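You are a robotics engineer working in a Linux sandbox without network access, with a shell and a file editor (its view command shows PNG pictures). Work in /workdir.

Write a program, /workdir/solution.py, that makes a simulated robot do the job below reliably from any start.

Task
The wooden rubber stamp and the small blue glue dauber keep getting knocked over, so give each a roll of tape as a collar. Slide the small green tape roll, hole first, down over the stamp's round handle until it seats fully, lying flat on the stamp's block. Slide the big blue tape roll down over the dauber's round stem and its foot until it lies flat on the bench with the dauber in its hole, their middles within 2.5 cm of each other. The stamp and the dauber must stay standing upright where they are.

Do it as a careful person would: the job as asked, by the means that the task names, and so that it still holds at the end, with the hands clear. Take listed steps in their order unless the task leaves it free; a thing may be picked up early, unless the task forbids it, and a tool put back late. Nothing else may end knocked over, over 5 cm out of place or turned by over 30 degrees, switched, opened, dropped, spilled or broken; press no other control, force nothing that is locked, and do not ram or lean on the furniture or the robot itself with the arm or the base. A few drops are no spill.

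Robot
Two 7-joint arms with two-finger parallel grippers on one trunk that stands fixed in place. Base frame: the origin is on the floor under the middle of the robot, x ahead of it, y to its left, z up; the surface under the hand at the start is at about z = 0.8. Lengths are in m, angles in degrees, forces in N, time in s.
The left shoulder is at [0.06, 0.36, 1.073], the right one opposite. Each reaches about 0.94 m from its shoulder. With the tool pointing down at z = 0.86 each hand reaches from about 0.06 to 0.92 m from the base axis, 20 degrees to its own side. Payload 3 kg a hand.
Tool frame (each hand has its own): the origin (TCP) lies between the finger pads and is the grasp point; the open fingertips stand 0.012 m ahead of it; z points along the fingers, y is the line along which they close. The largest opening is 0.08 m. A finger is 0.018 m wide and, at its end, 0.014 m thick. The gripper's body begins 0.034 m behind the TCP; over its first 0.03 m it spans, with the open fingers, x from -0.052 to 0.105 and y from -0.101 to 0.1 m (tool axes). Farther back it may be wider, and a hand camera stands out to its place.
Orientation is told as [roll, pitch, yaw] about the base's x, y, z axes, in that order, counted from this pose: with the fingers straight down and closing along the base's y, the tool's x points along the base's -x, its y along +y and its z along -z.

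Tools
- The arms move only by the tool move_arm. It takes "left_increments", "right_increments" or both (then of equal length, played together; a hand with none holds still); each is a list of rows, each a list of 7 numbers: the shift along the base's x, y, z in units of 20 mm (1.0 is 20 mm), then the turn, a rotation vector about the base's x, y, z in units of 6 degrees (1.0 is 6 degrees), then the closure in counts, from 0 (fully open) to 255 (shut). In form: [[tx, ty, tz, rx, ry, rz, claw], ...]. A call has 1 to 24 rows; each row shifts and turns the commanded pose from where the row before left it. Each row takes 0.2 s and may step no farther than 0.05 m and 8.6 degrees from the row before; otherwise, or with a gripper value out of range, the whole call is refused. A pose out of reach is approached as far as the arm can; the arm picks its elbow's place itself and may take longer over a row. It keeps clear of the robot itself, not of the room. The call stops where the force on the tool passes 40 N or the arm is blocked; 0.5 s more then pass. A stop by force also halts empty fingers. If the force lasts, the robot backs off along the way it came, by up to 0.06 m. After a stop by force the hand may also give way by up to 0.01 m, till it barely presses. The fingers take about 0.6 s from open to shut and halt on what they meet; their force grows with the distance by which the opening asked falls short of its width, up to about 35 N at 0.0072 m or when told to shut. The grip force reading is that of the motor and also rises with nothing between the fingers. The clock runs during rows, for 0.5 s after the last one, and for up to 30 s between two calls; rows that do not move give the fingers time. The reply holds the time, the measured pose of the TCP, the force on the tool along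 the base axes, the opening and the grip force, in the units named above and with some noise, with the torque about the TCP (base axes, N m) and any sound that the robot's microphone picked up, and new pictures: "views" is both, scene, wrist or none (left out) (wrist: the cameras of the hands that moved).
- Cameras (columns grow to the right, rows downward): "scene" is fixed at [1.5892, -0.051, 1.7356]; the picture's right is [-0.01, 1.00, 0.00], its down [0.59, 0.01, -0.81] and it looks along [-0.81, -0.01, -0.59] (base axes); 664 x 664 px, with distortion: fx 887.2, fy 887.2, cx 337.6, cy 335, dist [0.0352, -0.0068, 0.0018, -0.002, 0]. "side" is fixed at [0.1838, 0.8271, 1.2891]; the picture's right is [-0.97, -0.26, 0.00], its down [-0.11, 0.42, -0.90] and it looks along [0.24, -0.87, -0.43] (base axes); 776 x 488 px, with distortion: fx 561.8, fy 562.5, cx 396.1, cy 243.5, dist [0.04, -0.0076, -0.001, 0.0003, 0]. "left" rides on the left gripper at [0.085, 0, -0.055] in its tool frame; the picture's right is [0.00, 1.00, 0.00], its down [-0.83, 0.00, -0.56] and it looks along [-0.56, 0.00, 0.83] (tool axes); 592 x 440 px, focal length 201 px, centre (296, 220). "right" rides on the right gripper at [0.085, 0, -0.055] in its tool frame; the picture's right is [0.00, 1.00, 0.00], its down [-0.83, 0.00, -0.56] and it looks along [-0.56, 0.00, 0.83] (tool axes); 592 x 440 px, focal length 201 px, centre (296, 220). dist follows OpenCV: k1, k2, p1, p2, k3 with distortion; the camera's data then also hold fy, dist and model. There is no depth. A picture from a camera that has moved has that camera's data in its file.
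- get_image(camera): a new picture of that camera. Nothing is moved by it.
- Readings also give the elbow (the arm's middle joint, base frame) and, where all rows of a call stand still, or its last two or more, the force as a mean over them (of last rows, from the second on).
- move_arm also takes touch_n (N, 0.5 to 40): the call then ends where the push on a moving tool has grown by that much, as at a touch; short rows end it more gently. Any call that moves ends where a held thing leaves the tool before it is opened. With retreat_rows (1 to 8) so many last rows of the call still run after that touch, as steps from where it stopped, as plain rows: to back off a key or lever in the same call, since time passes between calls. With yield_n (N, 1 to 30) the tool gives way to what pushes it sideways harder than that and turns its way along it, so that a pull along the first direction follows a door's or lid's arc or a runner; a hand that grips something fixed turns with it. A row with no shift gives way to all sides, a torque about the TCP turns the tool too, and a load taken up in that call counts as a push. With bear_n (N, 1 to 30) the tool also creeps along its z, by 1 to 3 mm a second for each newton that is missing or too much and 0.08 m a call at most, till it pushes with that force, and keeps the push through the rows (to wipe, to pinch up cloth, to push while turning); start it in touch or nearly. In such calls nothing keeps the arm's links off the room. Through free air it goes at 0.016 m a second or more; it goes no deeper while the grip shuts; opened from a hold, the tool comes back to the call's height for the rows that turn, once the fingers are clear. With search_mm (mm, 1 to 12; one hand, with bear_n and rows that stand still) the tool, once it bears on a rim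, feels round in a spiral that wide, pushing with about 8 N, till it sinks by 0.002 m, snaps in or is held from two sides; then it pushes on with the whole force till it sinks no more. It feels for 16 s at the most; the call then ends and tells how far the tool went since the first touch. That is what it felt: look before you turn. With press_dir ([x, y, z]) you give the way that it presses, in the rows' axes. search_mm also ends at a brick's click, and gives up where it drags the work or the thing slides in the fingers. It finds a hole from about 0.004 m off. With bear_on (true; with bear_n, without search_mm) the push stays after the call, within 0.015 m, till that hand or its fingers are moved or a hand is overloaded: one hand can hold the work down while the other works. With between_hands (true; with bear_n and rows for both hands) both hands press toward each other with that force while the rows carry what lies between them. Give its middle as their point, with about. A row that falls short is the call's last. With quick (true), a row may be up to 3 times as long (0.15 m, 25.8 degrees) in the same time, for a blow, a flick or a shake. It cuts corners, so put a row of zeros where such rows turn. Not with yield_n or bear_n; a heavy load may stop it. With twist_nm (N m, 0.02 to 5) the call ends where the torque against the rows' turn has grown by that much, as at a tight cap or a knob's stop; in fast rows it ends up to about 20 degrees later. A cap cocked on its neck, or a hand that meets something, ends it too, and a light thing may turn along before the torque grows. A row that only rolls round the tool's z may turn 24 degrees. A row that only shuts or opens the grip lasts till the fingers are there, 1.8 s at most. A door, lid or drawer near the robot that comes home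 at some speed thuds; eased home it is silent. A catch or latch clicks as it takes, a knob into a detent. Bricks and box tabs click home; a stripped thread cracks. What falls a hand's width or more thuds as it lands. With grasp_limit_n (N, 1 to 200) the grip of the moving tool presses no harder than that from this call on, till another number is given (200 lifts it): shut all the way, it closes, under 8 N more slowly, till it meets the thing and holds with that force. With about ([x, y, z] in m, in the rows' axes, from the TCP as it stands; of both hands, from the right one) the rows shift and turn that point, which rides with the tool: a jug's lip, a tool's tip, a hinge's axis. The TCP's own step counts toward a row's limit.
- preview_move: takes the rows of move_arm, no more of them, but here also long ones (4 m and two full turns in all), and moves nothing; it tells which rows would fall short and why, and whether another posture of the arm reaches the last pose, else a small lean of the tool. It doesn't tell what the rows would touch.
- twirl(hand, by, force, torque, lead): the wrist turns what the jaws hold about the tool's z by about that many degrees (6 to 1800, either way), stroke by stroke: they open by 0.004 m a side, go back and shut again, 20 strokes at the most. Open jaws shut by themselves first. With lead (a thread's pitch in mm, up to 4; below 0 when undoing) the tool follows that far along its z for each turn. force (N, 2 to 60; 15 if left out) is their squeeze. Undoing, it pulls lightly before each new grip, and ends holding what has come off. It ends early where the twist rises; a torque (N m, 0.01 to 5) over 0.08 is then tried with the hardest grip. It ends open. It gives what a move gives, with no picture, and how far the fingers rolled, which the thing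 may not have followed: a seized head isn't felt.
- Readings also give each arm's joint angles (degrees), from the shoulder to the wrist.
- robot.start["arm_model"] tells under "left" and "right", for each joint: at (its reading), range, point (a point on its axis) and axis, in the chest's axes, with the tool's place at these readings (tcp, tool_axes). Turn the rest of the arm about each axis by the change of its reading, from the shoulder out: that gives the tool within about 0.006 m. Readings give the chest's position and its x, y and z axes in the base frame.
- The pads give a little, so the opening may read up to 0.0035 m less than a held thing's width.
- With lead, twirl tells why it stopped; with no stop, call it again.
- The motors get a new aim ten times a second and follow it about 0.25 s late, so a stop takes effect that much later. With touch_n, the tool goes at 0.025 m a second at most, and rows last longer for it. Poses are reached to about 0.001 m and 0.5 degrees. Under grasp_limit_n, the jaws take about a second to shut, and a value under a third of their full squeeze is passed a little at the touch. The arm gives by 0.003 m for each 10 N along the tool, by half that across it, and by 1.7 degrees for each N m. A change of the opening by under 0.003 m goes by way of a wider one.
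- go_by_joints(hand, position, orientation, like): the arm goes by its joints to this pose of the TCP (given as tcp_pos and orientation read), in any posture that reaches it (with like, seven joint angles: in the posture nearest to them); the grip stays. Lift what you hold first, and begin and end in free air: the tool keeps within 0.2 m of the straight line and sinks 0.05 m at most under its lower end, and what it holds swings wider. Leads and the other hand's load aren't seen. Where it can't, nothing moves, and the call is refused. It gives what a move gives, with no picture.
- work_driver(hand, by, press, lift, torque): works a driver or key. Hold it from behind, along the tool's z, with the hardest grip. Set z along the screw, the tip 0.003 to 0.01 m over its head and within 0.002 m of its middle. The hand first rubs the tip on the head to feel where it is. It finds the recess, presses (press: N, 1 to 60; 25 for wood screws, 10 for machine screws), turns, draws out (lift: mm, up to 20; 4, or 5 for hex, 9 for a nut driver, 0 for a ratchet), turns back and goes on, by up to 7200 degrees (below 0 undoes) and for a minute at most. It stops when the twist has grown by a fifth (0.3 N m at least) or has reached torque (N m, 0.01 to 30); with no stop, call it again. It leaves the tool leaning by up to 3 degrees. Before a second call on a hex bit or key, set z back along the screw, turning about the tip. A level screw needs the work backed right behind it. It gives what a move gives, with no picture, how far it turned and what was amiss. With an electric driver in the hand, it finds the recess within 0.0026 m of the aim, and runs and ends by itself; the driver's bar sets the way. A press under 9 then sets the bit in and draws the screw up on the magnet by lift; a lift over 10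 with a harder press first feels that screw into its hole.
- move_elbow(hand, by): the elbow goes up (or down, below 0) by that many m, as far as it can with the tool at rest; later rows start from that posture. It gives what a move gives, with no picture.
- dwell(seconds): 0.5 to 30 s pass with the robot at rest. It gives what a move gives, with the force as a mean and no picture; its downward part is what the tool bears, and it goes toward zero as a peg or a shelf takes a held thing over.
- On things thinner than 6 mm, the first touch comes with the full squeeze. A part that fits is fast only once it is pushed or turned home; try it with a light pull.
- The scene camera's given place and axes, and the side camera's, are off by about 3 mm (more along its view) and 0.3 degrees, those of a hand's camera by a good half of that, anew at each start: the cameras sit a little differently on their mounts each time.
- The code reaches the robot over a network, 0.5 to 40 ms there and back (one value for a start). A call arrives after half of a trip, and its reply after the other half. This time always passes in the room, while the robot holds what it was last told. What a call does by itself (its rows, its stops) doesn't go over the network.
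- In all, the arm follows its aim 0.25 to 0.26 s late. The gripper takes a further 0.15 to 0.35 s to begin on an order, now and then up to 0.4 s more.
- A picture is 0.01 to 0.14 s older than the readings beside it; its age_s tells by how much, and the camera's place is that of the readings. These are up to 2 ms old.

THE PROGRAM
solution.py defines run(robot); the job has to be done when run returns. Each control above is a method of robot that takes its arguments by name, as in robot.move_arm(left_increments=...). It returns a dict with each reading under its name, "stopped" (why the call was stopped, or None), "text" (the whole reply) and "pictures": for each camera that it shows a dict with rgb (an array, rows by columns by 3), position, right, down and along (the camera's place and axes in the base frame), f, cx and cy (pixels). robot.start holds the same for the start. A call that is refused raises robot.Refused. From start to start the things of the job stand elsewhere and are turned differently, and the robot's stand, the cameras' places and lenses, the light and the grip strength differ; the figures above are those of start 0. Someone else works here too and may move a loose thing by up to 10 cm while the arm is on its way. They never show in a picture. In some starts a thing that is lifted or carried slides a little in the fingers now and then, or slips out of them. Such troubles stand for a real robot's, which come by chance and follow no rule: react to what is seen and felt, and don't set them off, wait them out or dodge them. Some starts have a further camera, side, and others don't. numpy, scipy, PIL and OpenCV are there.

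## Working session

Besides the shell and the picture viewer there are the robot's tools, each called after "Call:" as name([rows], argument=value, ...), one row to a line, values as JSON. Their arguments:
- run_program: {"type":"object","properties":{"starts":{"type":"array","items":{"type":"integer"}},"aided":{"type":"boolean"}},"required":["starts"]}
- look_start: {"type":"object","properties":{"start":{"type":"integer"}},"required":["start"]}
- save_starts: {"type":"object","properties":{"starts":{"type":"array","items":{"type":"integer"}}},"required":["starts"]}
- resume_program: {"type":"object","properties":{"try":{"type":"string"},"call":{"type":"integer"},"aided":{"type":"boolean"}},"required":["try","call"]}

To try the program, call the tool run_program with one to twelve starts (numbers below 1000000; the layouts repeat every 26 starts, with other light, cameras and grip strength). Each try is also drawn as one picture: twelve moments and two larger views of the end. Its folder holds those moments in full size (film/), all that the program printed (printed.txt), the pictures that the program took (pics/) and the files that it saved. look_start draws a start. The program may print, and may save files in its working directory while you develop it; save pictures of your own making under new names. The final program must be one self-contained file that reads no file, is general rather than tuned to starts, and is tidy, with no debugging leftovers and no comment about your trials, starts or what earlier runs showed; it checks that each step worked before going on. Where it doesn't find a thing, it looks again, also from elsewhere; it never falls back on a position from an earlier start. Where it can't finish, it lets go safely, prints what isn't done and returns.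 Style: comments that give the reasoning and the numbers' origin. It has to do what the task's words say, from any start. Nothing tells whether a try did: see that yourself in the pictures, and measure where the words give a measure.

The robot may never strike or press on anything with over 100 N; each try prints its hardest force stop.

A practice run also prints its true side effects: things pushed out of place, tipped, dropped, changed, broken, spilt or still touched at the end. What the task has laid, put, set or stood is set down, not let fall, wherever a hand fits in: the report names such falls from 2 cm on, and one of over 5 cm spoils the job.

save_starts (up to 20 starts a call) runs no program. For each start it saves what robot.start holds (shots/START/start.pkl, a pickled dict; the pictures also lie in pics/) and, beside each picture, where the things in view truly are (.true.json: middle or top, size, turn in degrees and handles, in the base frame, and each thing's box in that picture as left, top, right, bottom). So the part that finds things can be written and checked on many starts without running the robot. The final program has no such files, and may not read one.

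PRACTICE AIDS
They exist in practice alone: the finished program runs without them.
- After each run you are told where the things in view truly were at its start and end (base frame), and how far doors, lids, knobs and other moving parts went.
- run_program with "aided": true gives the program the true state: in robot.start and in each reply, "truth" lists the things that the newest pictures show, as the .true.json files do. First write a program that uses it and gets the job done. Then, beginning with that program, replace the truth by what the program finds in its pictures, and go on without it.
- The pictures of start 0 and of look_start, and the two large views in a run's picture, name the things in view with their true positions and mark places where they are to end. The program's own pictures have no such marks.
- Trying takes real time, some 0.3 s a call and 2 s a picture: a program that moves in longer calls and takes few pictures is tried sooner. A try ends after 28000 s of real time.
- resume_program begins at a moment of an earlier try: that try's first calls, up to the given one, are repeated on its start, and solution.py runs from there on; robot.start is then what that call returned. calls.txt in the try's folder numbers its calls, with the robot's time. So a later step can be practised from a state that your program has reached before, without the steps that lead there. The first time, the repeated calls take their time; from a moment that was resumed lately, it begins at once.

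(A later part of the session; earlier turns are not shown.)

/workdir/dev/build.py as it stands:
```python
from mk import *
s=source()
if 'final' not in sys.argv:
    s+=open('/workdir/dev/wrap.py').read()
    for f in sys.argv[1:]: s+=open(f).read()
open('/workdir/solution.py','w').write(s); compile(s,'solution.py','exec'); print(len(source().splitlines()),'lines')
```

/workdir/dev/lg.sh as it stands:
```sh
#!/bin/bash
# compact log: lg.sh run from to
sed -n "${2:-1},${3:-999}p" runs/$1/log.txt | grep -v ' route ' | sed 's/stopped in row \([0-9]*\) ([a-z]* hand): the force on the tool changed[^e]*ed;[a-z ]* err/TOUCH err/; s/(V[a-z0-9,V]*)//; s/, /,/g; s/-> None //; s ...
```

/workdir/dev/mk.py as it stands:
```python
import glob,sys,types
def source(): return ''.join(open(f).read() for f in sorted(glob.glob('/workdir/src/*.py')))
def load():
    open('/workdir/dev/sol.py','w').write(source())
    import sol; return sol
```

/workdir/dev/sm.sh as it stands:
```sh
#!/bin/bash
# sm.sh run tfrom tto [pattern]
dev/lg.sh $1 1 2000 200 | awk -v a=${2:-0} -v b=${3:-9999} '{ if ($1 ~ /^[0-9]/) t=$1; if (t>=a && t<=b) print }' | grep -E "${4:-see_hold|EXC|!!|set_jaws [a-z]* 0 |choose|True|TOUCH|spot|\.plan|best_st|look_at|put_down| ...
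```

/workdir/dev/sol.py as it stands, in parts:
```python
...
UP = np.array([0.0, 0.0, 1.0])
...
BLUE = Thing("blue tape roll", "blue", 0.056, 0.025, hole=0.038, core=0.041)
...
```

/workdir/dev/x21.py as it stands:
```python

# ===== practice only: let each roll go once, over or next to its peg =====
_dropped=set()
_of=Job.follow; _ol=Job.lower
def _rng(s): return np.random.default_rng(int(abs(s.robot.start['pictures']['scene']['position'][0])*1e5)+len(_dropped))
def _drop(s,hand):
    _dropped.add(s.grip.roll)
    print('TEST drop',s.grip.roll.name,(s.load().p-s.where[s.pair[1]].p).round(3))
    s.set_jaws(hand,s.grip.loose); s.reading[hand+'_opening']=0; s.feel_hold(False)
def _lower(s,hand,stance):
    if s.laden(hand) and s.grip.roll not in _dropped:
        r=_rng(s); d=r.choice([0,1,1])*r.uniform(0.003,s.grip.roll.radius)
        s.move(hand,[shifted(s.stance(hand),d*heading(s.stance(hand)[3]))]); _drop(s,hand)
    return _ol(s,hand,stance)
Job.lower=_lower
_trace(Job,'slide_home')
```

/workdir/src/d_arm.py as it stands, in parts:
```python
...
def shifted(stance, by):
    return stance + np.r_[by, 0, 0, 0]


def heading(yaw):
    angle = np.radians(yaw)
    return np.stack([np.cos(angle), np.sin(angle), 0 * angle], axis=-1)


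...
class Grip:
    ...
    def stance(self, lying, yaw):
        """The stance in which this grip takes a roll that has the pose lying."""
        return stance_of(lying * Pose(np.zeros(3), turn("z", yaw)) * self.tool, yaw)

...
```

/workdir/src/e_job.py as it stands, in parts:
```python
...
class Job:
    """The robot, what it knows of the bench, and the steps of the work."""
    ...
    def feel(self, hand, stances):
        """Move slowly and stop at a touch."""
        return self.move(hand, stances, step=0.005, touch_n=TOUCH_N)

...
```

Call:
run_program(starts=[4,10])

```text
start 4: the program ran to its end; ended at 178 s after 107 calls; force stops 0; side effects: none; picture: runs/018_start4/film.png
truly, at the start (base frame, m): insulating tape middle [0.378, -0.161, 0.809], turned 15.0 degrees; rubber stamp middle [0.479, -0.199, 0.839], turned -78.0 degrees; masking tape middle [0.396, 0.152, 0.812], turned 95.0 degrees; steel bench top top [0.738, -0.025, 0.8], turned -90.0 degrees; press platen middle [0.751, -0.393, 0.946], slid to -0.0 (shut 0.0, open 0.07); pine blank middle [0.669, 0.043, 0.834], turned -89.0 degrees; cork pad middle [0.665, 0.196, 0.811], turned -90.0 degrees; cork pad middle [0.666, 0.194, 0.808], turned -93.0 degrees; cork pad middle [0.665, 0.197, 0.805], turned -88.0 degrees; green cork tray middle [0.665, 0.196, 0.809], turned -90.0 degrees; pine blank middle [0.67, 0.045, 0.822], turned -91.0 degrees; pine blank middle [0.67, 0.043, 0.81], turned -88.0 degrees; green feed lever middle [0.913, 0.155, 0.883], turned to -25.0 degrees (shut -25.0, open 25.0); blue transfer lever middle [0.913, 0.095, 0.883], turned to -25.0 degrees (shut -25.0, open 25.0); pine blank middle [0.672, -0.072, 0.834], turned -88.0 degrees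; blue parts box middle [0.67, -0.014, 0.822], turned -90.0 degrees
truly, at the end (base frame, m): insulating tape middle [0.48, -0.198, 0.826], turned 21.0 degrees; rubber stamp middle [0.479, -0.199, 0.839], turned -78.0 degrees; masking tape middle [0.376, -0.012, 0.812], turned -80.0 degrees; steel bench top top [0.738, -0.025, 0.8], turned -90.0 degrees
truly, parts that move: press platen slides from 0 (shut) to 70 (open) mm: -0 at the start, -0 to -0 on the way, -0 at the end; green feed lever turns from -25 (shut) to 25 (open) degrees: -25 at the start, -25 to -25 on the way, -25 at the end; blue transfer lever turns from -25 (shut) to 25 (open) degrees: -25 at the start, -25 to -25 on the way, -25 at the end; fittings drawer slides from 0 (shut) to 340 (open) mm: 0 at the start, 0 to 0 on the way, 0 at the end; packing drawer slides from 0 (shut) to 340 (open) mm: 0 at the start, 0 to 0 on the way, 0 at the end; clamp pad slides from 0 (shut) to 30 (open) mm: -0 at the start, -0 to -0 on the way, -0 at the end; tools drawer slides from 0 (shut) to 340 (open) mm: 0 at the start, 0 to 0 on the way, 0 at the end; stock drawer slides from 0 (shut) to 340 (open) mm: 0 at the start, 0 to 0 on the way, 0 at the end
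TEST edge blue tape roll [0.393 0.177 0.856] 90
Setback: the blue tape roll has slipped out of the fingers.
Setback: the blue tape roll lies 25 mm from where it was seen.
Done: the green tape roll around the rubber stamp.
Done: the blue tape roll around the glue dauber.

start 10: the program ran to its end; ended at 172 s after 100 calls; force stops 0; side effects: none; picture: runs/018_start10/film.png
truly, at the start (base frame, m): insulating tape middle [0.42, -0.071, 0.809], turned -171.0 degrees; rubber stamp middle [0.666, -0.23, 0.839], turned 50.0 degrees; masking tape middle [0.436, 0.161, 0.812], turned 120.0 degrees; steel bench top top [0.788, 0.025, 0.8], turned -90.0 degrees; cork pad middle [0.715, 0.199, 0.811], turned -90.0 degrees; cork pad middle [0.716, 0.197, 0.808], turned -93.0 degrees; cork pad middle [0.715, 0.2, 0.805], turned -88.0 degrees; green cork tray middle [0.715, 0.199, 0.809], turned -90.0 degrees; clamp pad middle [0.677, -0.434, 0.83], slid to -0.0 (shut 0.0, open 0.03); pine blank middle [0.719, 0.046, 0.834], turned -89.0 degrees; press platen middle [0.801, -0.343, 0.946], slid to -0.0 (shut 0.0, open 0.07); pine blank middle [0.72, 0.048, 0.822], turned -91.0 degrees; pine blank middle [0.72, 0.046, 0.81], turned -88.0 degrees; grooved pine coaster middle [0.705, 0.339, 0.806], turned -82.0 degrees; blue parts box middle [0.72, -0.011, 0.822], turned -90.0 degrees; grooved pine coaster middle [0.819, -0.465, 0.864], turned -90.0 degrees
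truly, at the end (base frame, m): insulating tape middle [0.666, -0.235, 0.826], turned 149.0 degrees; rubber stamp middle [0.666, -0.23, 0.839], turned 50.0 degrees; masking tape middle [0.492, -0.109, 0.812], turned -69.0 degrees; steel bench top top [0.788, 0.025, 0.8], turned -90.0 degrees
truly, parts that move: clamp pad slides from 0 (shut) to 30 (open) mm: -0 at the start, -0 to -0 on the way, -0 at the end; press platen slides from 0 (shut) to 70 (open) mm: -0 at the start, -0 to -0 on the way, -0 at the end; transfer pusher slides from 0 (shut) to 122 (open) mm: -0 at the start, -0 to -0 on the way, -0 at the end; fittings drawer slides from 0 (shut) to 340 (open) mm: 0 at the start, 0 to 0 on the way, 0 at the end; tools drawer slides from 0 (shut) to 340 (open) mm: 0 at the start, 0 to 0 on the way, 0 at the end
TEST edge blue tape roll [0.443 0.163 0.856] 90
Setback: the blue tape roll has slipped out of the fingers.
Done: the green tape roll around the rubber stamp.
Done: the blue tape roll around the glue dauber.
```

```bash
cd /workdir/dev; cp x21.py x23.py; cat >> x23.py <<'E'
_l2=Job.lower; _olg=Job.let_go
def _lower2(s,hand,stance):
    return (_ol if s.pair[0] is BLUE else _l2)(s,hand,stance)
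Job.lower=_lower2
def _let_go(s,level):
    if s.grip.roll is BLUE and BLUE not in _dropped:
        hand=s.grip.hand; r=_rng(s); d=r.uniform(0.055,0.075)*heading(r.choice([90,60,120,170]))
        low=shifted(s.stance(hand),.002*UP); s.feel(hand,[low,shifted(low,d)]); _drop(s,hand)
    return _olg(s,level)
Job.let_go=_let_go
E
cd ..; python3 dev/build.py dev/x23.py
```

```text
1460 lines
```

Call:
run_program(starts=[7,23,2,5,13])

```text
start 7: the program ran to its end; ended at 195 s after 133 calls; force stops 0; side effects: glue dauber was to be left alone; picture: runs/019_start7/film.png
truly, at the start (base frame, m): insulating tape middle [0.552, -0.466, 0.809], turned -170.0 degrees; rubber stamp middle [0.549, -0.248, 0.839], turned -73.0 degrees; masking tape middle [0.458, 0.161, 0.812], turned 4.0 degrees; steel bench top top [0.738, -0.025, 0.8], turned -90.0 degrees; blue glue dauber middle [0.517, -0.035, 0.826], turned -90.0 degrees; pine blank middle [0.669, 0.028, 0.834], turned -89.0 degrees; press platen middle [0.751, -0.393, 0.946], slid to -0.0 (shut 0.0, open 0.07); pine blank middle [0.67, 0.03, 0.822], turned -90.0 degrees; pine blank middle [0.67, 0.028, 0.81], turned -88.0 degrees; blue parts box middle [0.67, -0.029, 0.822], turned -90.0 degrees; pine blank middle [0.672, -0.087, 0.834], turned -88.0 degrees; pine blank middle [0.671, -0.087, 0.822], turned -88.0 degrees; clamp pad middle [0.627, -0.484, 0.83], slid to -0.0 (shut 0.0, open 0.03); pine blank middle [0.672, -0.087, 0.81], turned -90.0 degrees; cork pad middle [0.665, 0.181, 0.811], turned -90.0 degrees; cork pad middle [0.666, 0.179, 0.808], turned -93.0 degrees
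truly, at the end (base frame, m): insulating tape middle [0.547, -0.244, 0.826], turned -63.0 degrees; rubber stamp middle [0.547, -0.244, 0.839], turned -69.0 degrees; masking tape middle [0.498, -0.03, 0.812], turned 55.0 degrees; steel bench top top [0.738, -0.025, 0.8], turned -90.0 degrees
truly, parts that move: press platen slides from 0 (shut) to 70 (open) mm: -0 at the start, -0 to -0 on the way, -0 at the end; clamp pad slides from 0 (shut) to 30 (open) mm: -0 at the start, -0 to -0 on the way, -0 at the end; transfer pusher slides from 0 (shut) to 122 (open) mm: -0 at the start, -0 to -0 on the way, -0 at the end; fittings drawer slides from 0 (shut) to 340 (open) mm: 0 at the start, 0 to 0 on the way, 0 at the end; packing drawer slides from 0 (shut) to 340 (open) mm: 0 at the start, 0 to 0 on the way, 0 at the end; tools drawer slides from 0 (shut) to 340 (open) mm: 0 at the start, 0 to 0 on the way, 0 at the end; stock drawer slides from 0 (shut) to 340 (open) mm: 0 at the start, 0 to 0 on the way, 0 at the end
Setback: the green tape roll is not where it was seen.
TEST drop green tape roll [-0.001 -0.012  0.098]
Setback: the green tape roll has slipped out of the fingers.
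TEST drop blue tape roll [-0.067  0.011  0.001]
Setback: the blue tape roll has slipped out of the fingers.
Done: the green tape roll around the rubber stamp.
Done: the blue tape roll around the glue dauber.

start 23: the program ran to its end; ended at 228 s after 128 calls; force stops 0; side effects: glue dauber was to be left alone; picture: runs/019_start23/film.png
truly, at the start (base frame, m): insulating tape middle [0.508, -0.185, 0.809], turned -48.0 degrees; rubber stamp middle [0.858, -0.133, 0.839], turned 45.0 degrees; masking tape middle [0.41, 0.33, 0.812], turned 166.0 degrees; steel bench top top [0.788, -0.025, 0.8], turned -90.0 degrees; pine blank middle [0.722, -0.084, 0.834], turned -88.0 degrees; blue glue dauber middle [0.492, -0.003, 0.826], turned -90.0 degrees; pine blank middle [0.721, -0.084, 0.822], turned -88.0 degrees; pine blank middle [0.722, -0.084, 0.81], turned -90.0 degrees; cork pad middle [0.715, 0.184, 0.811], turned -90.0 degrees; cork pad middle [0.716, 0.182, 0.808], turned -93.0 degrees; cork pad middle [0.715, 0.185, 0.805], turned -88.0 degrees; green cork tray middle [0.715, 0.184, 0.809], turned -90.0 degrees; pine blank middle [0.719, 0.031, 0.834], turned -89.0 degrees; blue parts box middle [0.72, -0.026, 0.822], turned -90.0 degrees; pine blank middle [0.72, 0.033, 0.822], turned -91.0 degrees; press platen middle [0.801, -0.393, 0.946], slid to -0.0 (shut 0.0, open 0.07)
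truly, at the end (base frame, m): insulating tape middle [0.864, -0.133, 0.826], turned -142.0 degrees; rubber stamp middle [0.864, -0.133, 0.839], turned 57.0 degrees; masking tape middle [0.486, 0.002, 0.812], turned 38.0 degrees; steel bench top top [0.788, -0.025, 0.8], turned -90.0 degrees
truly, parts that move: press platen slides from 0 (shut) to 70 (open) mm: -0 at the start, -0 to -0 on the way, -0 at the end; clamp pad slides from 0 (shut) to 30 (open) mm: -0 at the start, -0 to -0 on the way, -0 at the end; packing drawer slides from 0 (shut) to 340 (open) mm: 0 at the start, 0 to 0 on the way, 0 at the end; black vacuum lever turns from -25 (shut) to 25 (open) degrees: -25 at the start, -25 to -25 on the way, -25 at the end; yellow clamp lever turns from -25 (shut) to 25 (open) degrees: -25 at the start, -25 to -25 on the way, -25 at the end; red press lever turns from -25 (shut) to 25 (open) degrees: -25 at the start, -25 to -25 on the way, -25 at the end; blue transfer lever turns from -25 (shut) to 25 (open) degrees: -25 at the start, -25 to -25 on the way, -25 at the end; tools drawer slides from 0 (shut) to 340 (open) mm: 0 at the start, 0 to 0 on the way, 0 at the end
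Setback: the green tape roll has moved under the hand.
TEST drop green tape roll [-0.031  0.003  0.098]
Setback: the green tape roll has slipped out of the fingers.
TEST drop blue tape roll [-0.074  0.01   0.002]
Setback: the blue tape roll has slipped out of the fingers.
Done: the green tape roll around the rubber stamp.
Done: the blue tape roll around the glue dauber.

start 2: the program ran to its end; ended at 261 s after 195 calls; force stops 0; side effects: glue dauber was pushed out of place; glue dauber was to be left alone; picture: runs/019_start2/film.png
truly, at the start (base frame, m): insulating tape middle [0.427, -0.185, 0.809], turned -172.0 degrees; rubber stamp middle [0.538, -0.122, 0.839], turned -29.0 degrees; masking tape middle [0.393, 0.294, 0.812], turned 99.0 degrees; steel bench top top [0.738, 0.025, 0.8], turned -90.0 degrees; blue glue dauber middle [0.498, 0.135, 0.826], turned -90.0 degrees; cork pad middle [0.665, 0.249, 0.811], turned -90.0 degrees; cork pad middle [0.666, 0.247, 0.808], turned -93.0 degrees; cork pad middle [0.665, 0.25, 0.805], turned -88.0 degrees; green cork tray middle [0.665, 0.249, 0.809], turned -90.0 degrees; grooved pine coaster middle [0.655, 0.389, 0.806], turned -82.0 degrees; pine blank middle [0.672, -0.019, 0.834], turned -88.0 degrees; pine blank middle [0.671, -0.019, 0.822], turned -88.0 degrees; press platen middle [0.751, -0.343, 0.946], slid to -0.0 (shut 0.0, open 0.07); pine blank middle [0.669, 0.096, 0.834], turned -89.0 degrees; pine blank middle [0.672, -0.019, 0.81], turned -90.0 degrees; pine blank middle [0.67, 0.098, 0.822], turned -91.0 degrees
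truly, at the end (base frame, m): insulating tape middle [0.541, -0.116, 0.826], turned -139.0 degrees; rubber stamp middle [0.54, -0.115, 0.839], turned -22.0 degrees; masking tape middle [0.501, 0.185, 0.812], turned 147.0 degrees; steel bench top top [0.738, 0.025, 0.8], turned -90.0 degrees
truly, parts that move: press platen slides from 0 (shut) to 70 (open) mm: -0 at the start, -0 to -0 on the way, -0 at the end; clamp pad slides from 0 (shut) to 30 (open) mm: -0 at the start, -0 to -0 on the way, -0 at the end; fittings drawer slides from 0 (shut) to 340 (open) mm: 0 at the start, 0 to 0 on the way, 0 at the end; packing drawer slides from 0 (shut) to 340 (open) mm: 0 at the start, 0 to 0 on the way, 0 at the end; yellow clamp lever turns from -25 (shut) to 25 (open) degrees: -25 at the start, -25 to -25 on the way, -25 at the end; tools drawer slides from 0 (shut) to 340 (open) mm: 0 at the start, 0 to 0 on the way, 0 at the end; stock drawer slides from 0 (shut) to 340 (open) mm: 0 at the start, 0 to 0 on the way, 0 at the end
TEST drop green tape roll [-0.003 -0.023  0.099]
Setback: the green tape roll has slipped out of the fingers.
Setback: the green tape roll has slipped out of the fingers.
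Setback: the green tape roll has slipped out of the fingers.
Setback: the green tape roll has slipped out of the fingers.
Setback: the blue tape roll has slipped out of the fingers.
TEST drop blue tape roll [-0.008  0.074  0.002]
Setback: the blue tape roll has slipped out of the fingers.
Done: the green tape roll around the rubber stamp.
Done: the blue tape roll around the glue dauber.

start 5: the program ran to its end; ended at 233 s after 185 calls; force stops 0; side effects: glue dauber was to be left alone; picture: runs/019_start5/film.png
truly, at the start (base frame, m): insulating tape middle [0.447, -0.334, 0.809], turned 141.0 degrees; rubber stamp middle [0.631, -0.039, 0.839], turned 93.0 degrees; masking tape middle [0.567, 0.306, 0.812], turned 87.0 degrees; steel bench top top [0.838, -0.025, 0.8], turned -90.0 degrees; press platen middle [0.851, -0.393, 0.946], slid to -0.0 (shut 0.0, open 0.07); pine blank middle [0.772, -0.07, 0.834], turned -88.0 degrees; blue glue dauber middle [0.473, 0.036, 0.826], turned -90.0 degrees; pine blank middle [0.771, -0.07, 0.822], turned -88.0 degrees; clamp pad middle [0.727, -0.484, 0.83], slid to -0.0 (shut 0.0, open 0.03); pine blank middle [0.772, -0.07, 0.81], turned -90.0 degrees; fittings drawer middle [0.556, -0.307, 0.675], slid to 0.0 (shut 0.0, open 0.34); blue parts box middle [0.77, -0.012, 0.822], turned -90.0 degrees; pine blank middle [0.769, 0.045, 0.834], turned -89.0 degrees; cork pad middle [0.765, 0.198, 0.811], turned -90.0 degrees; cork pad middle [0.766, 0.196, 0.808], turned -93.0 degrees; cork pad middle [0.765, 0.199, 0.805], turned -88.0 degrees
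truly, at the end (base frame, m): insulating tape middle [0.632, -0.039, 0.826], turned -135.0 degrees; rubber stamp middle [0.631, -0.039, 0.839], turned 93.0 degrees; masking tape middle [0.472, 0.042, 0.812], turned 60.0 degrees; steel bench top top [0.838, -0.025, 0.8], turned -90.0 degrees
truly, parts that move: press platen slides from 0 (shut) to 70 (open) mm: -0 at the start, -0 to -0 on the way, -0 at the end; clamp pad slides from 0 (shut) to 30 (open) mm: -0 at the start, -0 to -0 on the way, -0 at the end; fittings drawer slides from 0 (shut) to 340 (open) mm: 0 at the start, 0 to 0 on the way, 0 at the end; packing drawer slides from 0 (shut) to 340 (open) mm: 0 at the start, 0 to 0 on the way, 0 at the end; tools drawer slides from 0 (shut) to 340 (open) mm: 0 at the start, 0 to 0 on the way, 0 at the end; stock drawer slides from 0 (shut) to 340 (open) mm: 0 at the start, 0 to 0 on the way, 0 at the end
Setback: the green tape roll has slipped out of the fingers.
TEST drop green tape roll [0.001 0.    0.097]
Setback: the green tape roll has slipped out of the fingers.
Setback: the blue tape roll has slipped out of the fingers.
Setback: the blue tape roll has slipped out of the fingers.
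Setback: the blue tape roll has slipped out of the fingers.
TEST drop blue tape roll [-0.001  0.075  0.001]
Setback: the blue tape roll has slipped out of the fingers.
Done: the green tape roll around the rubber stamp.
Done: the blue tape roll around the glue dauber.

start 13: the program ran to its end; ended at 155 s after 96 calls; force stops 0; side effects: glue dauber was to be left alone; picture: runs/019_start13/film.png
truly, at the start (base frame, m): insulating tape middle [0.551, -0.383, 0.809], turned 150.0 degrees; rubber stamp middle [0.49, -0.186, 0.839], turned -172.0 degrees; masking tape middle [0.462, 0.447, 0.812], turned 88.0 degrees; steel bench top top [0.738, -0.025, 0.8], turned -90.0 degrees; grooved pine coaster middle [0.655, 0.335, 0.806], turned -82.0 degrees; cork pad middle [0.665, 0.195, 0.811], turned -90.0 degrees; cork pad middle [0.666, 0.193, 0.808], turned -93.0 degrees; cork pad middle [0.665, 0.196, 0.805], turned -88.0 degrees; green cork tray middle [0.665, 0.195, 0.809], turned -90.0 degrees; press platen middle [0.751, -0.393, 0.946], slid to -0.0 (shut 0.0, open 0.07); sanding block middle [0.79, 0.32, 0.815], turned -80.0 degrees; grooved pine coaster middle [0.65, 0.47, 0.806], turned -96.0 degrees; pine blank middle [0.669, 0.042, 0.834], turned -89.0 degrees; pine blank middle [0.67, 0.044, 0.822], turned -90.0 degrees; pine blank middle [0.67, 0.042, 0.81], turned -88.0 degrees; beeswax tin middle [0.8, 0.44, 0.813], turned -90.0 degrees
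truly, at the end (base frame, m): insulating tape middle [0.491, -0.185, 0.826], turned -177.0 degrees; rubber stamp middle [0.49, -0.186, 0.839], turned -172.0 degrees; masking tape middle [0.431, 0.101, 0.812], turned 19.0 degrees; steel bench top top [0.738, -0.025, 0.8], turned -90.0 degrees
truly, parts that move: press platen slides from 0 (shut) to 70 (open) mm: -0 at the start, -0 to -0 on the way, -0 at the end; clamp pad slides from 0 (shut) to 30 (open) mm: -0 at the start, -0 to -0 on the way, -0 at the end; fittings drawer slides from 0 (shut) to 340 (open) mm: 0 at the start, 0 to 0 on the way, 0 at the end; transfer pusher slides from 0 (shut) to 122 (open) mm: -0 at the start, -0 to -0 on the way, -0 at the end; packing drawer slides from 0 (shut) to 340 (open) mm: 0 at the start, 0 to 0 on the way, 0 at the end; tools drawer slides from 0 (shut) to 340 (open) mm: 0 at the start, 0 to 0 on the way, 0 at the end; stock drawer slides from 0 (shut) to 340 (open) mm: 0 at the start, 0 to 0 on the way, 0 at the end
TEST drop green tape roll [0.001 0.001 0.099]
Setback: the green tape roll has slipped out of the fingers.
TEST drop blue tape roll [-0.032  0.067  0.003]
Setback: the blue tape roll has slipped out of the fingers.
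Done: the green tape roll around the rubber stamp.
Done: the blue tape roll around the glue dauber.
```

```bash
cd /workdir; dev/sm.sh 019_start2 215 262 "EXC|!!|spot glue|measure glue|TOUCH|slide" | cut -c1-150 | tail -8; for s in 7 23 5 13; do dev/sm.sh 019_start$s 0 262 "measure glue|slide|TOUCH" | tail -4 | cut -c1-130; done; sed -i 's/d=r.uniform(0.055,0.075)/d=r.uniform(0.025,0.05)/' dev/x23.py; echo "_dropped.add(GREEN)" >> dev/x23.py; python3 dev/build.py dev/x23.py
```

```text
 229.5 measure glue Vright77 -> 0.004154 0.4949,0.1975,0.7995/t0
 240.7 move right ([0.53,0.237,0.819,135.909,-0.1,30.643]) TOUCH err[0.5,0.9,4.6] F[0.1,-0.7,0.4] o0.0182 
 244.1 move right ([0.53,0.238,0.825,135.9,0.0,30.3],[0.535,0.157,0.825,135.9,0.0,30.3],[0.534,0.174,0.825,135.9,0.0,30.3]) TOUCH err[-2.6,44.6,-0.6] 
 244.1 slide_home glue 
 249.2 spot glue [6] -> True 0.4836,0.1836,0.8/t0 [1.2s]
 164.2 measure glue Vright49 -> 0.003597 0.4631,-0.0297,0.8003/t0
 175.7 move right ([0.419,0.003,0.82,55.416,0.079,-12.138]) TOUCH err[1.1,-1.3,2.3] F[-0.8,-0.1,0.1] o0.0187 
 180.1 move right ([0.42,0.002,0.825,55.4,0.0,-12.1],[0.491,-0.009,0.825,55.4,0.0,-12.1],[0.474,-0.007,0.825,55.4,0.0,-12.1]) TOUC
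 180.1 slide_home glue 
 159.4 move right ([0.439,-0.004,0.818,89.673,0.063,-0.124]) TOUCH err[1.1,-0.9,4.1] F[0.2,-0.5,-0.3] o0.0156 
 198.0 measure glue Vright45 -> 0.002807 0.4336,0.006,0.8002/t0
 209.2 move right ([0.399,0.047,0.818,39.175,0.13,-11.845]) TOUCH err[0.0,-0.1,3.3] F[-0.5,0.3,0.5] o0.0187 
 215.6 slide_home glue 
 169.3 slide_home glue 
 204.3 measure glue Vleft85 -> 0.00111 0.4727,0.0939,0.7999/t0
 215.1 move left ([0.472,0.149,0.819,2.272,-0.125,30.293]) TOUCH err[1.8,0.7,4.0] F[-0.1,-0.5,-0.1] o0.0188 
 221.5 slide_home glue 
 89.2 move left ([0.464,0.138,0.818,-38.604,-0.084,-0.049]) TOUCH err[-0.3,0.2,4.4] F[0.2,0.2,-0.6] o0.0157 
 126.7 measure glue Vleft35 -> 0.006357 0.3998,0.151,0.8/t0
 137.4 move left ([0.387,0.202,0.819,18.056,0.129,29.945]) TOUCH err[-0.0,-1.3,3.7] F[-0.5,0.0,-0.3] o0.0191 
 144.0 slide_home glue 
1460 lines
```

Call:
run_program(starts=[7,23,4,10,13])

```text
start 7: the program ran to its end; ended at 163 s after 104 calls; force stops 0; side effects: none; picture: runs/020_start7/film.png
truly, at the start (base frame, m): insulating tape middle [0.552, -0.466, 0.809], turned -170.0 degrees; rubber stamp middle [0.549, -0.248, 0.839], turned -73.0 degrees; masking tape middle [0.458, 0.161, 0.812], turned 4.0 degrees; steel bench top top [0.738, -0.025, 0.8], turned -90.0 degrees; blue glue dauber middle [0.517, -0.035, 0.826], turned -90.0 degrees; pine blank middle [0.669, 0.028, 0.834], turned -89.0 degrees; press platen middle [0.751, -0.393, 0.946], slid to -0.0 (shut 0.0, open 0.07); pine blank middle [0.67, 0.03, 0.822], turned -90.0 degrees; pine blank middle [0.67, 0.028, 0.81], turned -88.0 degrees; blue parts box middle [0.67, -0.029, 0.822], turned -90.0 degrees; pine blank middle [0.672, -0.087, 0.834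], turned -88.0 degrees; pine blank middle [0.671, -0.087, 0.822], turned -88.0 degrees; clamp pad middle [0.627, -0.484, 0.83], slid to -0.0 (shut 0.0, open 0.03); pine blank middle [0.672, -0.087, 0.81], turned -90.0 degrees; cork pad middle [0.665, 0.181, 0.811], turned -90.0 degrees; cork pad middle [0.666, 0.179, 0.808], turned -93.0 degrees
truly, at the end (base frame, m): insulating tape middle [0.549, -0.249, 0.826], turned -163.0 degrees; rubber stamp middle [0.549, -0.248, 0.839], turned -73.0 degrees; masking tape middle [0.509, -0.039, 0.812], turned 72.0 degrees; steel bench top top [0.738, -0.025, 0.8], turned -90.0 degrees
truly, parts that move: press platen slides from 0 (shut) to 70 (open) mm: -0 at the start, -0 to -0 on the way, -0 at the end; clamp pad slides from 0 (shut) to 30 (open) mm: -0 at the start, -0 to -0 on the way, -0 at the end; transfer pusher slides from 0 (shut) to 122 (open) mm: -0 at the start, -0 to -0 on the way, -0 at the end; fittings drawer slides from 0 (shut) to 340 (open) mm: 0 at the start, 0 to 0 on the way, 0 at the end; packing drawer slides from 0 (shut) to 340 (open) mm: 0 at the start, 0 to 0 on the way, 0 at the end; tools drawer slides from 0 (shut) to 340 (open) mm: 0 at the start, 0 to 0 on the way, 0 at the end; stock drawer slides from 0 (shut) to 340 (open) mm: 0 at the start, 0 to 0 on the way, 0 at the end
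Setback: the green tape roll has moved under the hand.
TEST drop blue tape roll [-0.038  0.005  0.001]
Setback: the blue tape roll has slipped out of the fingers.
Done: the green tape roll around the rubber stamp.
Done: the blue tape roll around the glue dauber.

start 23: the program ran to its end; ended at 158 s after 96 calls; force stops 0; side effects: none; picture: runs/020_start23/film.png
truly, at the start (base frame, m): insulating tape middle [0.508, -0.185, 0.809], turned -48.0 degrees; rubber stamp middle [0.858, -0.133, 0.839], turned 45.0 degrees; masking tape middle [0.41, 0.33, 0.812], turned 166.0 degrees; steel bench top top [0.788, -0.025, 0.8], turned -90.0 degrees; pine blank middle [0.722, -0.084, 0.834], turned -88.0 degrees; blue glue dauber middle [0.492, -0.003, 0.826], turned -90.0 degrees; pine blank middle [0.721, -0.084, 0.822], turned -88.0 degrees; pine blank middle [0.722, -0.084, 0.81], turned -90.0 degrees; cork pad middle [0.715, 0.184, 0.811], turned -90.0 degrees; cork pad middle [0.716, 0.182, 0.808], turned -93.0 degrees; cork pad middle [0.715, 0.185, 0.805], turned -88.0 degrees; green cork tray middle [0.715, 0.184, 0.809], turned -90.0 degrees; pine blank middle [0.719, 0.031, 0.834], turned -89.0 degrees; blue parts box middle [0.72, -0.026, 0.822], turned -90.0 degrees; pine blank middle [0.72, 0.033, 0.822], turned -91.0 degrees; press platen middle [0.801, -0.393, 0.946], slid to -0.0 (shut 0.0, open 0.07)
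truly, at the end (base frame, m): insulating tape middle [0.858, -0.134, 0.826], turned 151.0 degrees; rubber stamp middle [0.858, -0.133, 0.839], turned 45.0 degrees; masking tape middle [0.484, 0.0, 0.812], turned 13.0 degrees; steel bench top top [0.788, -0.025, 0.8], turned -90.0 degrees
truly, parts that move: press platen slides from 0 (shut) to 70 (open) mm: -0 at the start, -0 to -0 on the way, -0 at the end; clamp pad slides from 0 (shut) to 30 (open) mm: -0 at the start, -0 to -0 on the way, -0 at the end; packing drawer slides from 0 (shut) to 340 (open) mm: 0 at the start, 0 to 0 on the way, 0 at the end; black vacuum lever turns from -25 (shut) to 25 (open) degrees: -25 at the start, -25 to -25 on the way, -25 at the end; yellow clamp lever turns from -25 (shut) to 25 (open) degrees: -25 at the start, -25 to -25 on the way, -25 at the end; red press lever turns from -25 (shut) to 25 (open) degrees: -25 at the start, -25 to -25 on the way, -25 at the end; tools drawer slides from 0 (shut) to 340 (open) mm: 0 at the start, 0 to 0 on the way, 0 at the end; stock drawer slides from 0 (shut) to 340 (open) mm: 0 at the start, 0 to 0 on the way, 0 at the end
TEST drop blue tape roll [-0.047  0.008  0.001]
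Setback: the blue tape roll has slipped out of the fingers.
Done: the green tape roll around the rubber stamp.
Done: the blue tape roll around the glue dauber.

start 4: the program ran to its end; ended at 156 s after 96 calls; force stops 0; side effects: none; picture: runs/020_start4/film.png
truly, at the start (base frame, m): insulating tape middle [0.378, -0.161, 0.809], turned 15.0 degrees; rubber stamp middle [0.479, -0.199, 0.839], turned -78.0 degrees; masking tape middle [0.396, 0.152, 0.812], turned 95.0 degrees; steel bench top top [0.738, -0.025, 0.8], turned -90.0 degrees; press platen middle [0.751, -0.393, 0.946], slid to -0.0 (shut 0.0, open 0.07); pine blank middle [0.669, 0.043, 0.834], turned -89.0 degrees; cork pad middle [0.665, 0.196, 0.811], turned -90.0 degrees; cork pad middle [0.666, 0.194, 0.808], turned -93.0 degrees; cork pad middle [0.665, 0.197, 0.805], turned -88.0 degrees; green cork tray middle [0.665, 0.196, 0.809], turned -90.0 degrees; pine blank middle [0.67, 0.045, 0.822], turned -91.0 degrees; pine blank middle [0.67, 0.043, 0.81], turned -88.0 degrees; green feed lever middle [0.913, 0.155, 0.883], turned to -25.0 degrees (shut -25.0, open 25.0); blue transfer lever middle [0.913, 0.095, 0.883], turned to -25.0 degrees (shut -25.0, open 25.0); pine blank middle [0.672, -0.072, 0.834], turned -88.0 degrees; blue parts box middle [0.67, -0.014, 0.822], turned -90.0 degrees
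truly, at the end (base frame, m): insulating tape middle [0.479, -0.199, 0.826], turned 20.0 degrees; rubber stamp middle [0.479, -0.199, 0.839], turned -78.0 degrees; masking tape middle [0.368, -0.024, 0.812], turned -98.0 degrees; steel bench top top [0.738, -0.025, 0.8], turned -90.0 degrees
truly, parts that move: press platen slides from 0 (shut) to 70 (open) mm: -0 at the start, -0 to -0 on the way, -0 at the end; green feed lever turns from -25 (shut) to 25 (open) degrees: -25 at the start, -25 to -25 on the way, -25 at the end; blue transfer lever turns from -25 (shut) to 25 (open) degrees: -25 at the start, -25 to -25 on the way, -25 at the end; fittings drawer slides from 0 (shut) to 340 (open) mm: 0 at the start, 0 to 0 on the way, 0 at the end; packing drawer slides from 0 (shut) to 340 (open) mm: 0 at the start, 0 to 0 on the way, 0 at the end; clamp pad slides from 0 (shut) to 30 (open) mm: -0 at the start, -0 to -0 on the way, -0 at the end; tools drawer slides from 0 (shut) to 340 (open) mm: 0 at the start, 0 to 0 on the way, 0 at the end; stock drawer slides from 0 (shut) to 340 (open) mm: 0 at the start, 0 to 0 on the way, 0 at the end
TEST drop blue tape roll [-0.032  0.011  0.003]
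Setback: the blue tape roll has slipped out of the fingers.
Done: the green tape roll around the rubber stamp.
Done: the blue tape roll around the glue dauber.

start 10: the program ran to its end; ended at 168 s after 103 calls; force stops 0; side effects: none; picture: runs/020_start10/film.png
truly, at the start (base frame, m): insulating tape middle [0.42, -0.071, 0.809], turned -171.0 degrees; rubber stamp middle [0.666, -0.23, 0.839], turned 50.0 degrees; masking tape middle [0.436, 0.161, 0.812], turned 120.0 degrees; steel bench top top [0.788, 0.025, 0.8], turned -90.0 degrees; cork pad middle [0.715, 0.199, 0.811], turned -90.0 degrees; cork pad middle [0.716, 0.197, 0.808], turned -93.0 degrees; cork pad middle [0.715, 0.2, 0.805], turned -88.0 degrees; green cork tray middle [0.715, 0.199, 0.809], turned -90.0 degrees; clamp pad middle [0.677, -0.434, 0.83], slid to -0.0 (shut 0.0, open 0.03); pine blank middle [0.719, 0.046, 0.834], turned -89.0 degrees; press platen middle [0.801, -0.343, 0.946], slid to -0.0 (shut 0.0, open 0.07); pine blank middle [0.72, 0.048, 0.822], turned -91.0 degrees; pine blank middle [0.72, 0.046, 0.81], turned -88.0 degrees; grooved pine coaster middle [0.705, 0.339, 0.806], turned -82.0 degrees; blue parts box middle [0.72, -0.011, 0.822], turned -90.0 degrees; grooved pine coaster middle [0.819, -0.465, 0.864], turned -90.0 degrees
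truly, at the end (base frame, m): insulating tape middle [0.662, -0.227, 0.826], turned 174.0 degrees; rubber stamp middle [0.666, -0.23, 0.839], turned 50.0 degrees; masking tape middle [0.503, -0.112, 0.812], turned -85.0 degrees; steel bench top top [0.788, 0.025, 0.8], turned -90.0 degrees
truly, parts that move: clamp pad slides from 0 (shut) to 30 (open) mm: -0 at the start, -0 to -0 on the way, -0 at the end; press platen slides from 0 (shut) to 70 (open) mm: -0 at the start, -0 to -0 on the way, -0 at the end; transfer pusher slides from 0 (shut) to 122 (open) mm: -0 at the start, -0 to -0 on the way, -0 at the end; fittings drawer slides from 0 (shut) to 340 (open) mm: 0 at the start, 0 to 0 on the way, 0 at the end; tools drawer slides from 0 (shut) to 340 (open) mm: 0 at the start, 0 to 0 on the way, 0 at the end
Setback: the green tape roll has moved under the hand.
TEST drop blue tape roll [-0.006  0.04   0.002]
Setback: the blue tape roll has slipped out of the fingers.
Done: the green tape roll around the rubber stamp.
Done: the blue tape roll around the glue dauber.

start 13: the program ran to its end; ended at 158 s after 98 calls; force stops 0; side effects: none; picture: runs/020_start13/film.png
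truly, at the start (base frame, m): insulating tape middle [0.551, -0.383, 0.809], turned 150.0 degrees; rubber stamp middle [0.49, -0.186, 0.839], turned -172.0 degrees; masking tape middle [0.462, 0.447, 0.812], turned 88.0 degrees; steel bench top top [0.738, -0.025, 0.8], turned -90.0 degrees; grooved pine coaster middle [0.655, 0.335, 0.806], turned -82.0 degrees; cork pad middle [0.665, 0.195, 0.811], turned -90.0 degrees; cork pad middle [0.666, 0.193, 0.808], turned -93.0 degrees; cork pad middle [0.665, 0.196, 0.805], turned -88.0 degrees; green cork tray middle [0.665, 0.195, 0.809], turned -90.0 degrees; press platen middle [0.751, -0.393, 0.946], slid to -0.0 (shut 0.0, open 0.07); sanding block middle [0.79, 0.32, 0.815], turned -80.0 degrees; grooved pine coaster middle [0.65, 0.47, 0.806], turned -96.0 degrees; pine blank middle [0.669, 0.042, 0.834], turned -89.0 degrees; pine blank middle [0.67, 0.044, 0.822], turned -90.0 degrees; pine blank middle [0.67, 0.042, 0.81], turned -88.0 degrees; beeswax tin middle [0.8, 0.44, 0.813], turned -90.0 degrees
truly, at the end (base frame, m): insulating tape middle [0.49, -0.187, 0.826], turned -174.0 degrees; rubber stamp middle [0.49, -0.186, 0.839], turned -172.0 degrees; masking tape middle [0.431, 0.103, 0.812], turned 25.0 degrees; steel bench top top [0.738, -0.025, 0.8], turned -90.0 degrees
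truly, parts that move: press platen slides from 0 (shut) to 70 (open) mm: -0 at the start, -0 to -0 on the way, -0 at the end; clamp pad slides from 0 (shut) to 30 (open) mm: -0 at the start, -0 to -0 on the way, -0 at the end; fittings drawer slides from 0 (shut) to 340 (open) mm: 0 at the start, 0 to 0 on the way, 0 at the end; transfer pusher slides from 0 (shut) to 122 (open) mm: -0 at the start, -0 to -0 on the way, -0 at the end; packing drawer slides from 0 (shut) to 340 (open) mm: 0 at the start, 0 to 0 on the way, 0 at the end; tools drawer slides from 0 (shut) to 340 (open) mm: 0 at the start, 0 to 0 on the way, 0 at the end; stock drawer slides from 0 (shut) to 340 (open) mm: 0 at the start, 0 to 0 on the way, 0 at the end
TEST drop blue tape roll [-0.017  0.043  0.003]
Setback: the blue tape roll has slipped out of the fingers.
Done: the green tape roll around the rubber stamp.
Done: the blue tape roll around the glue dauber.
```

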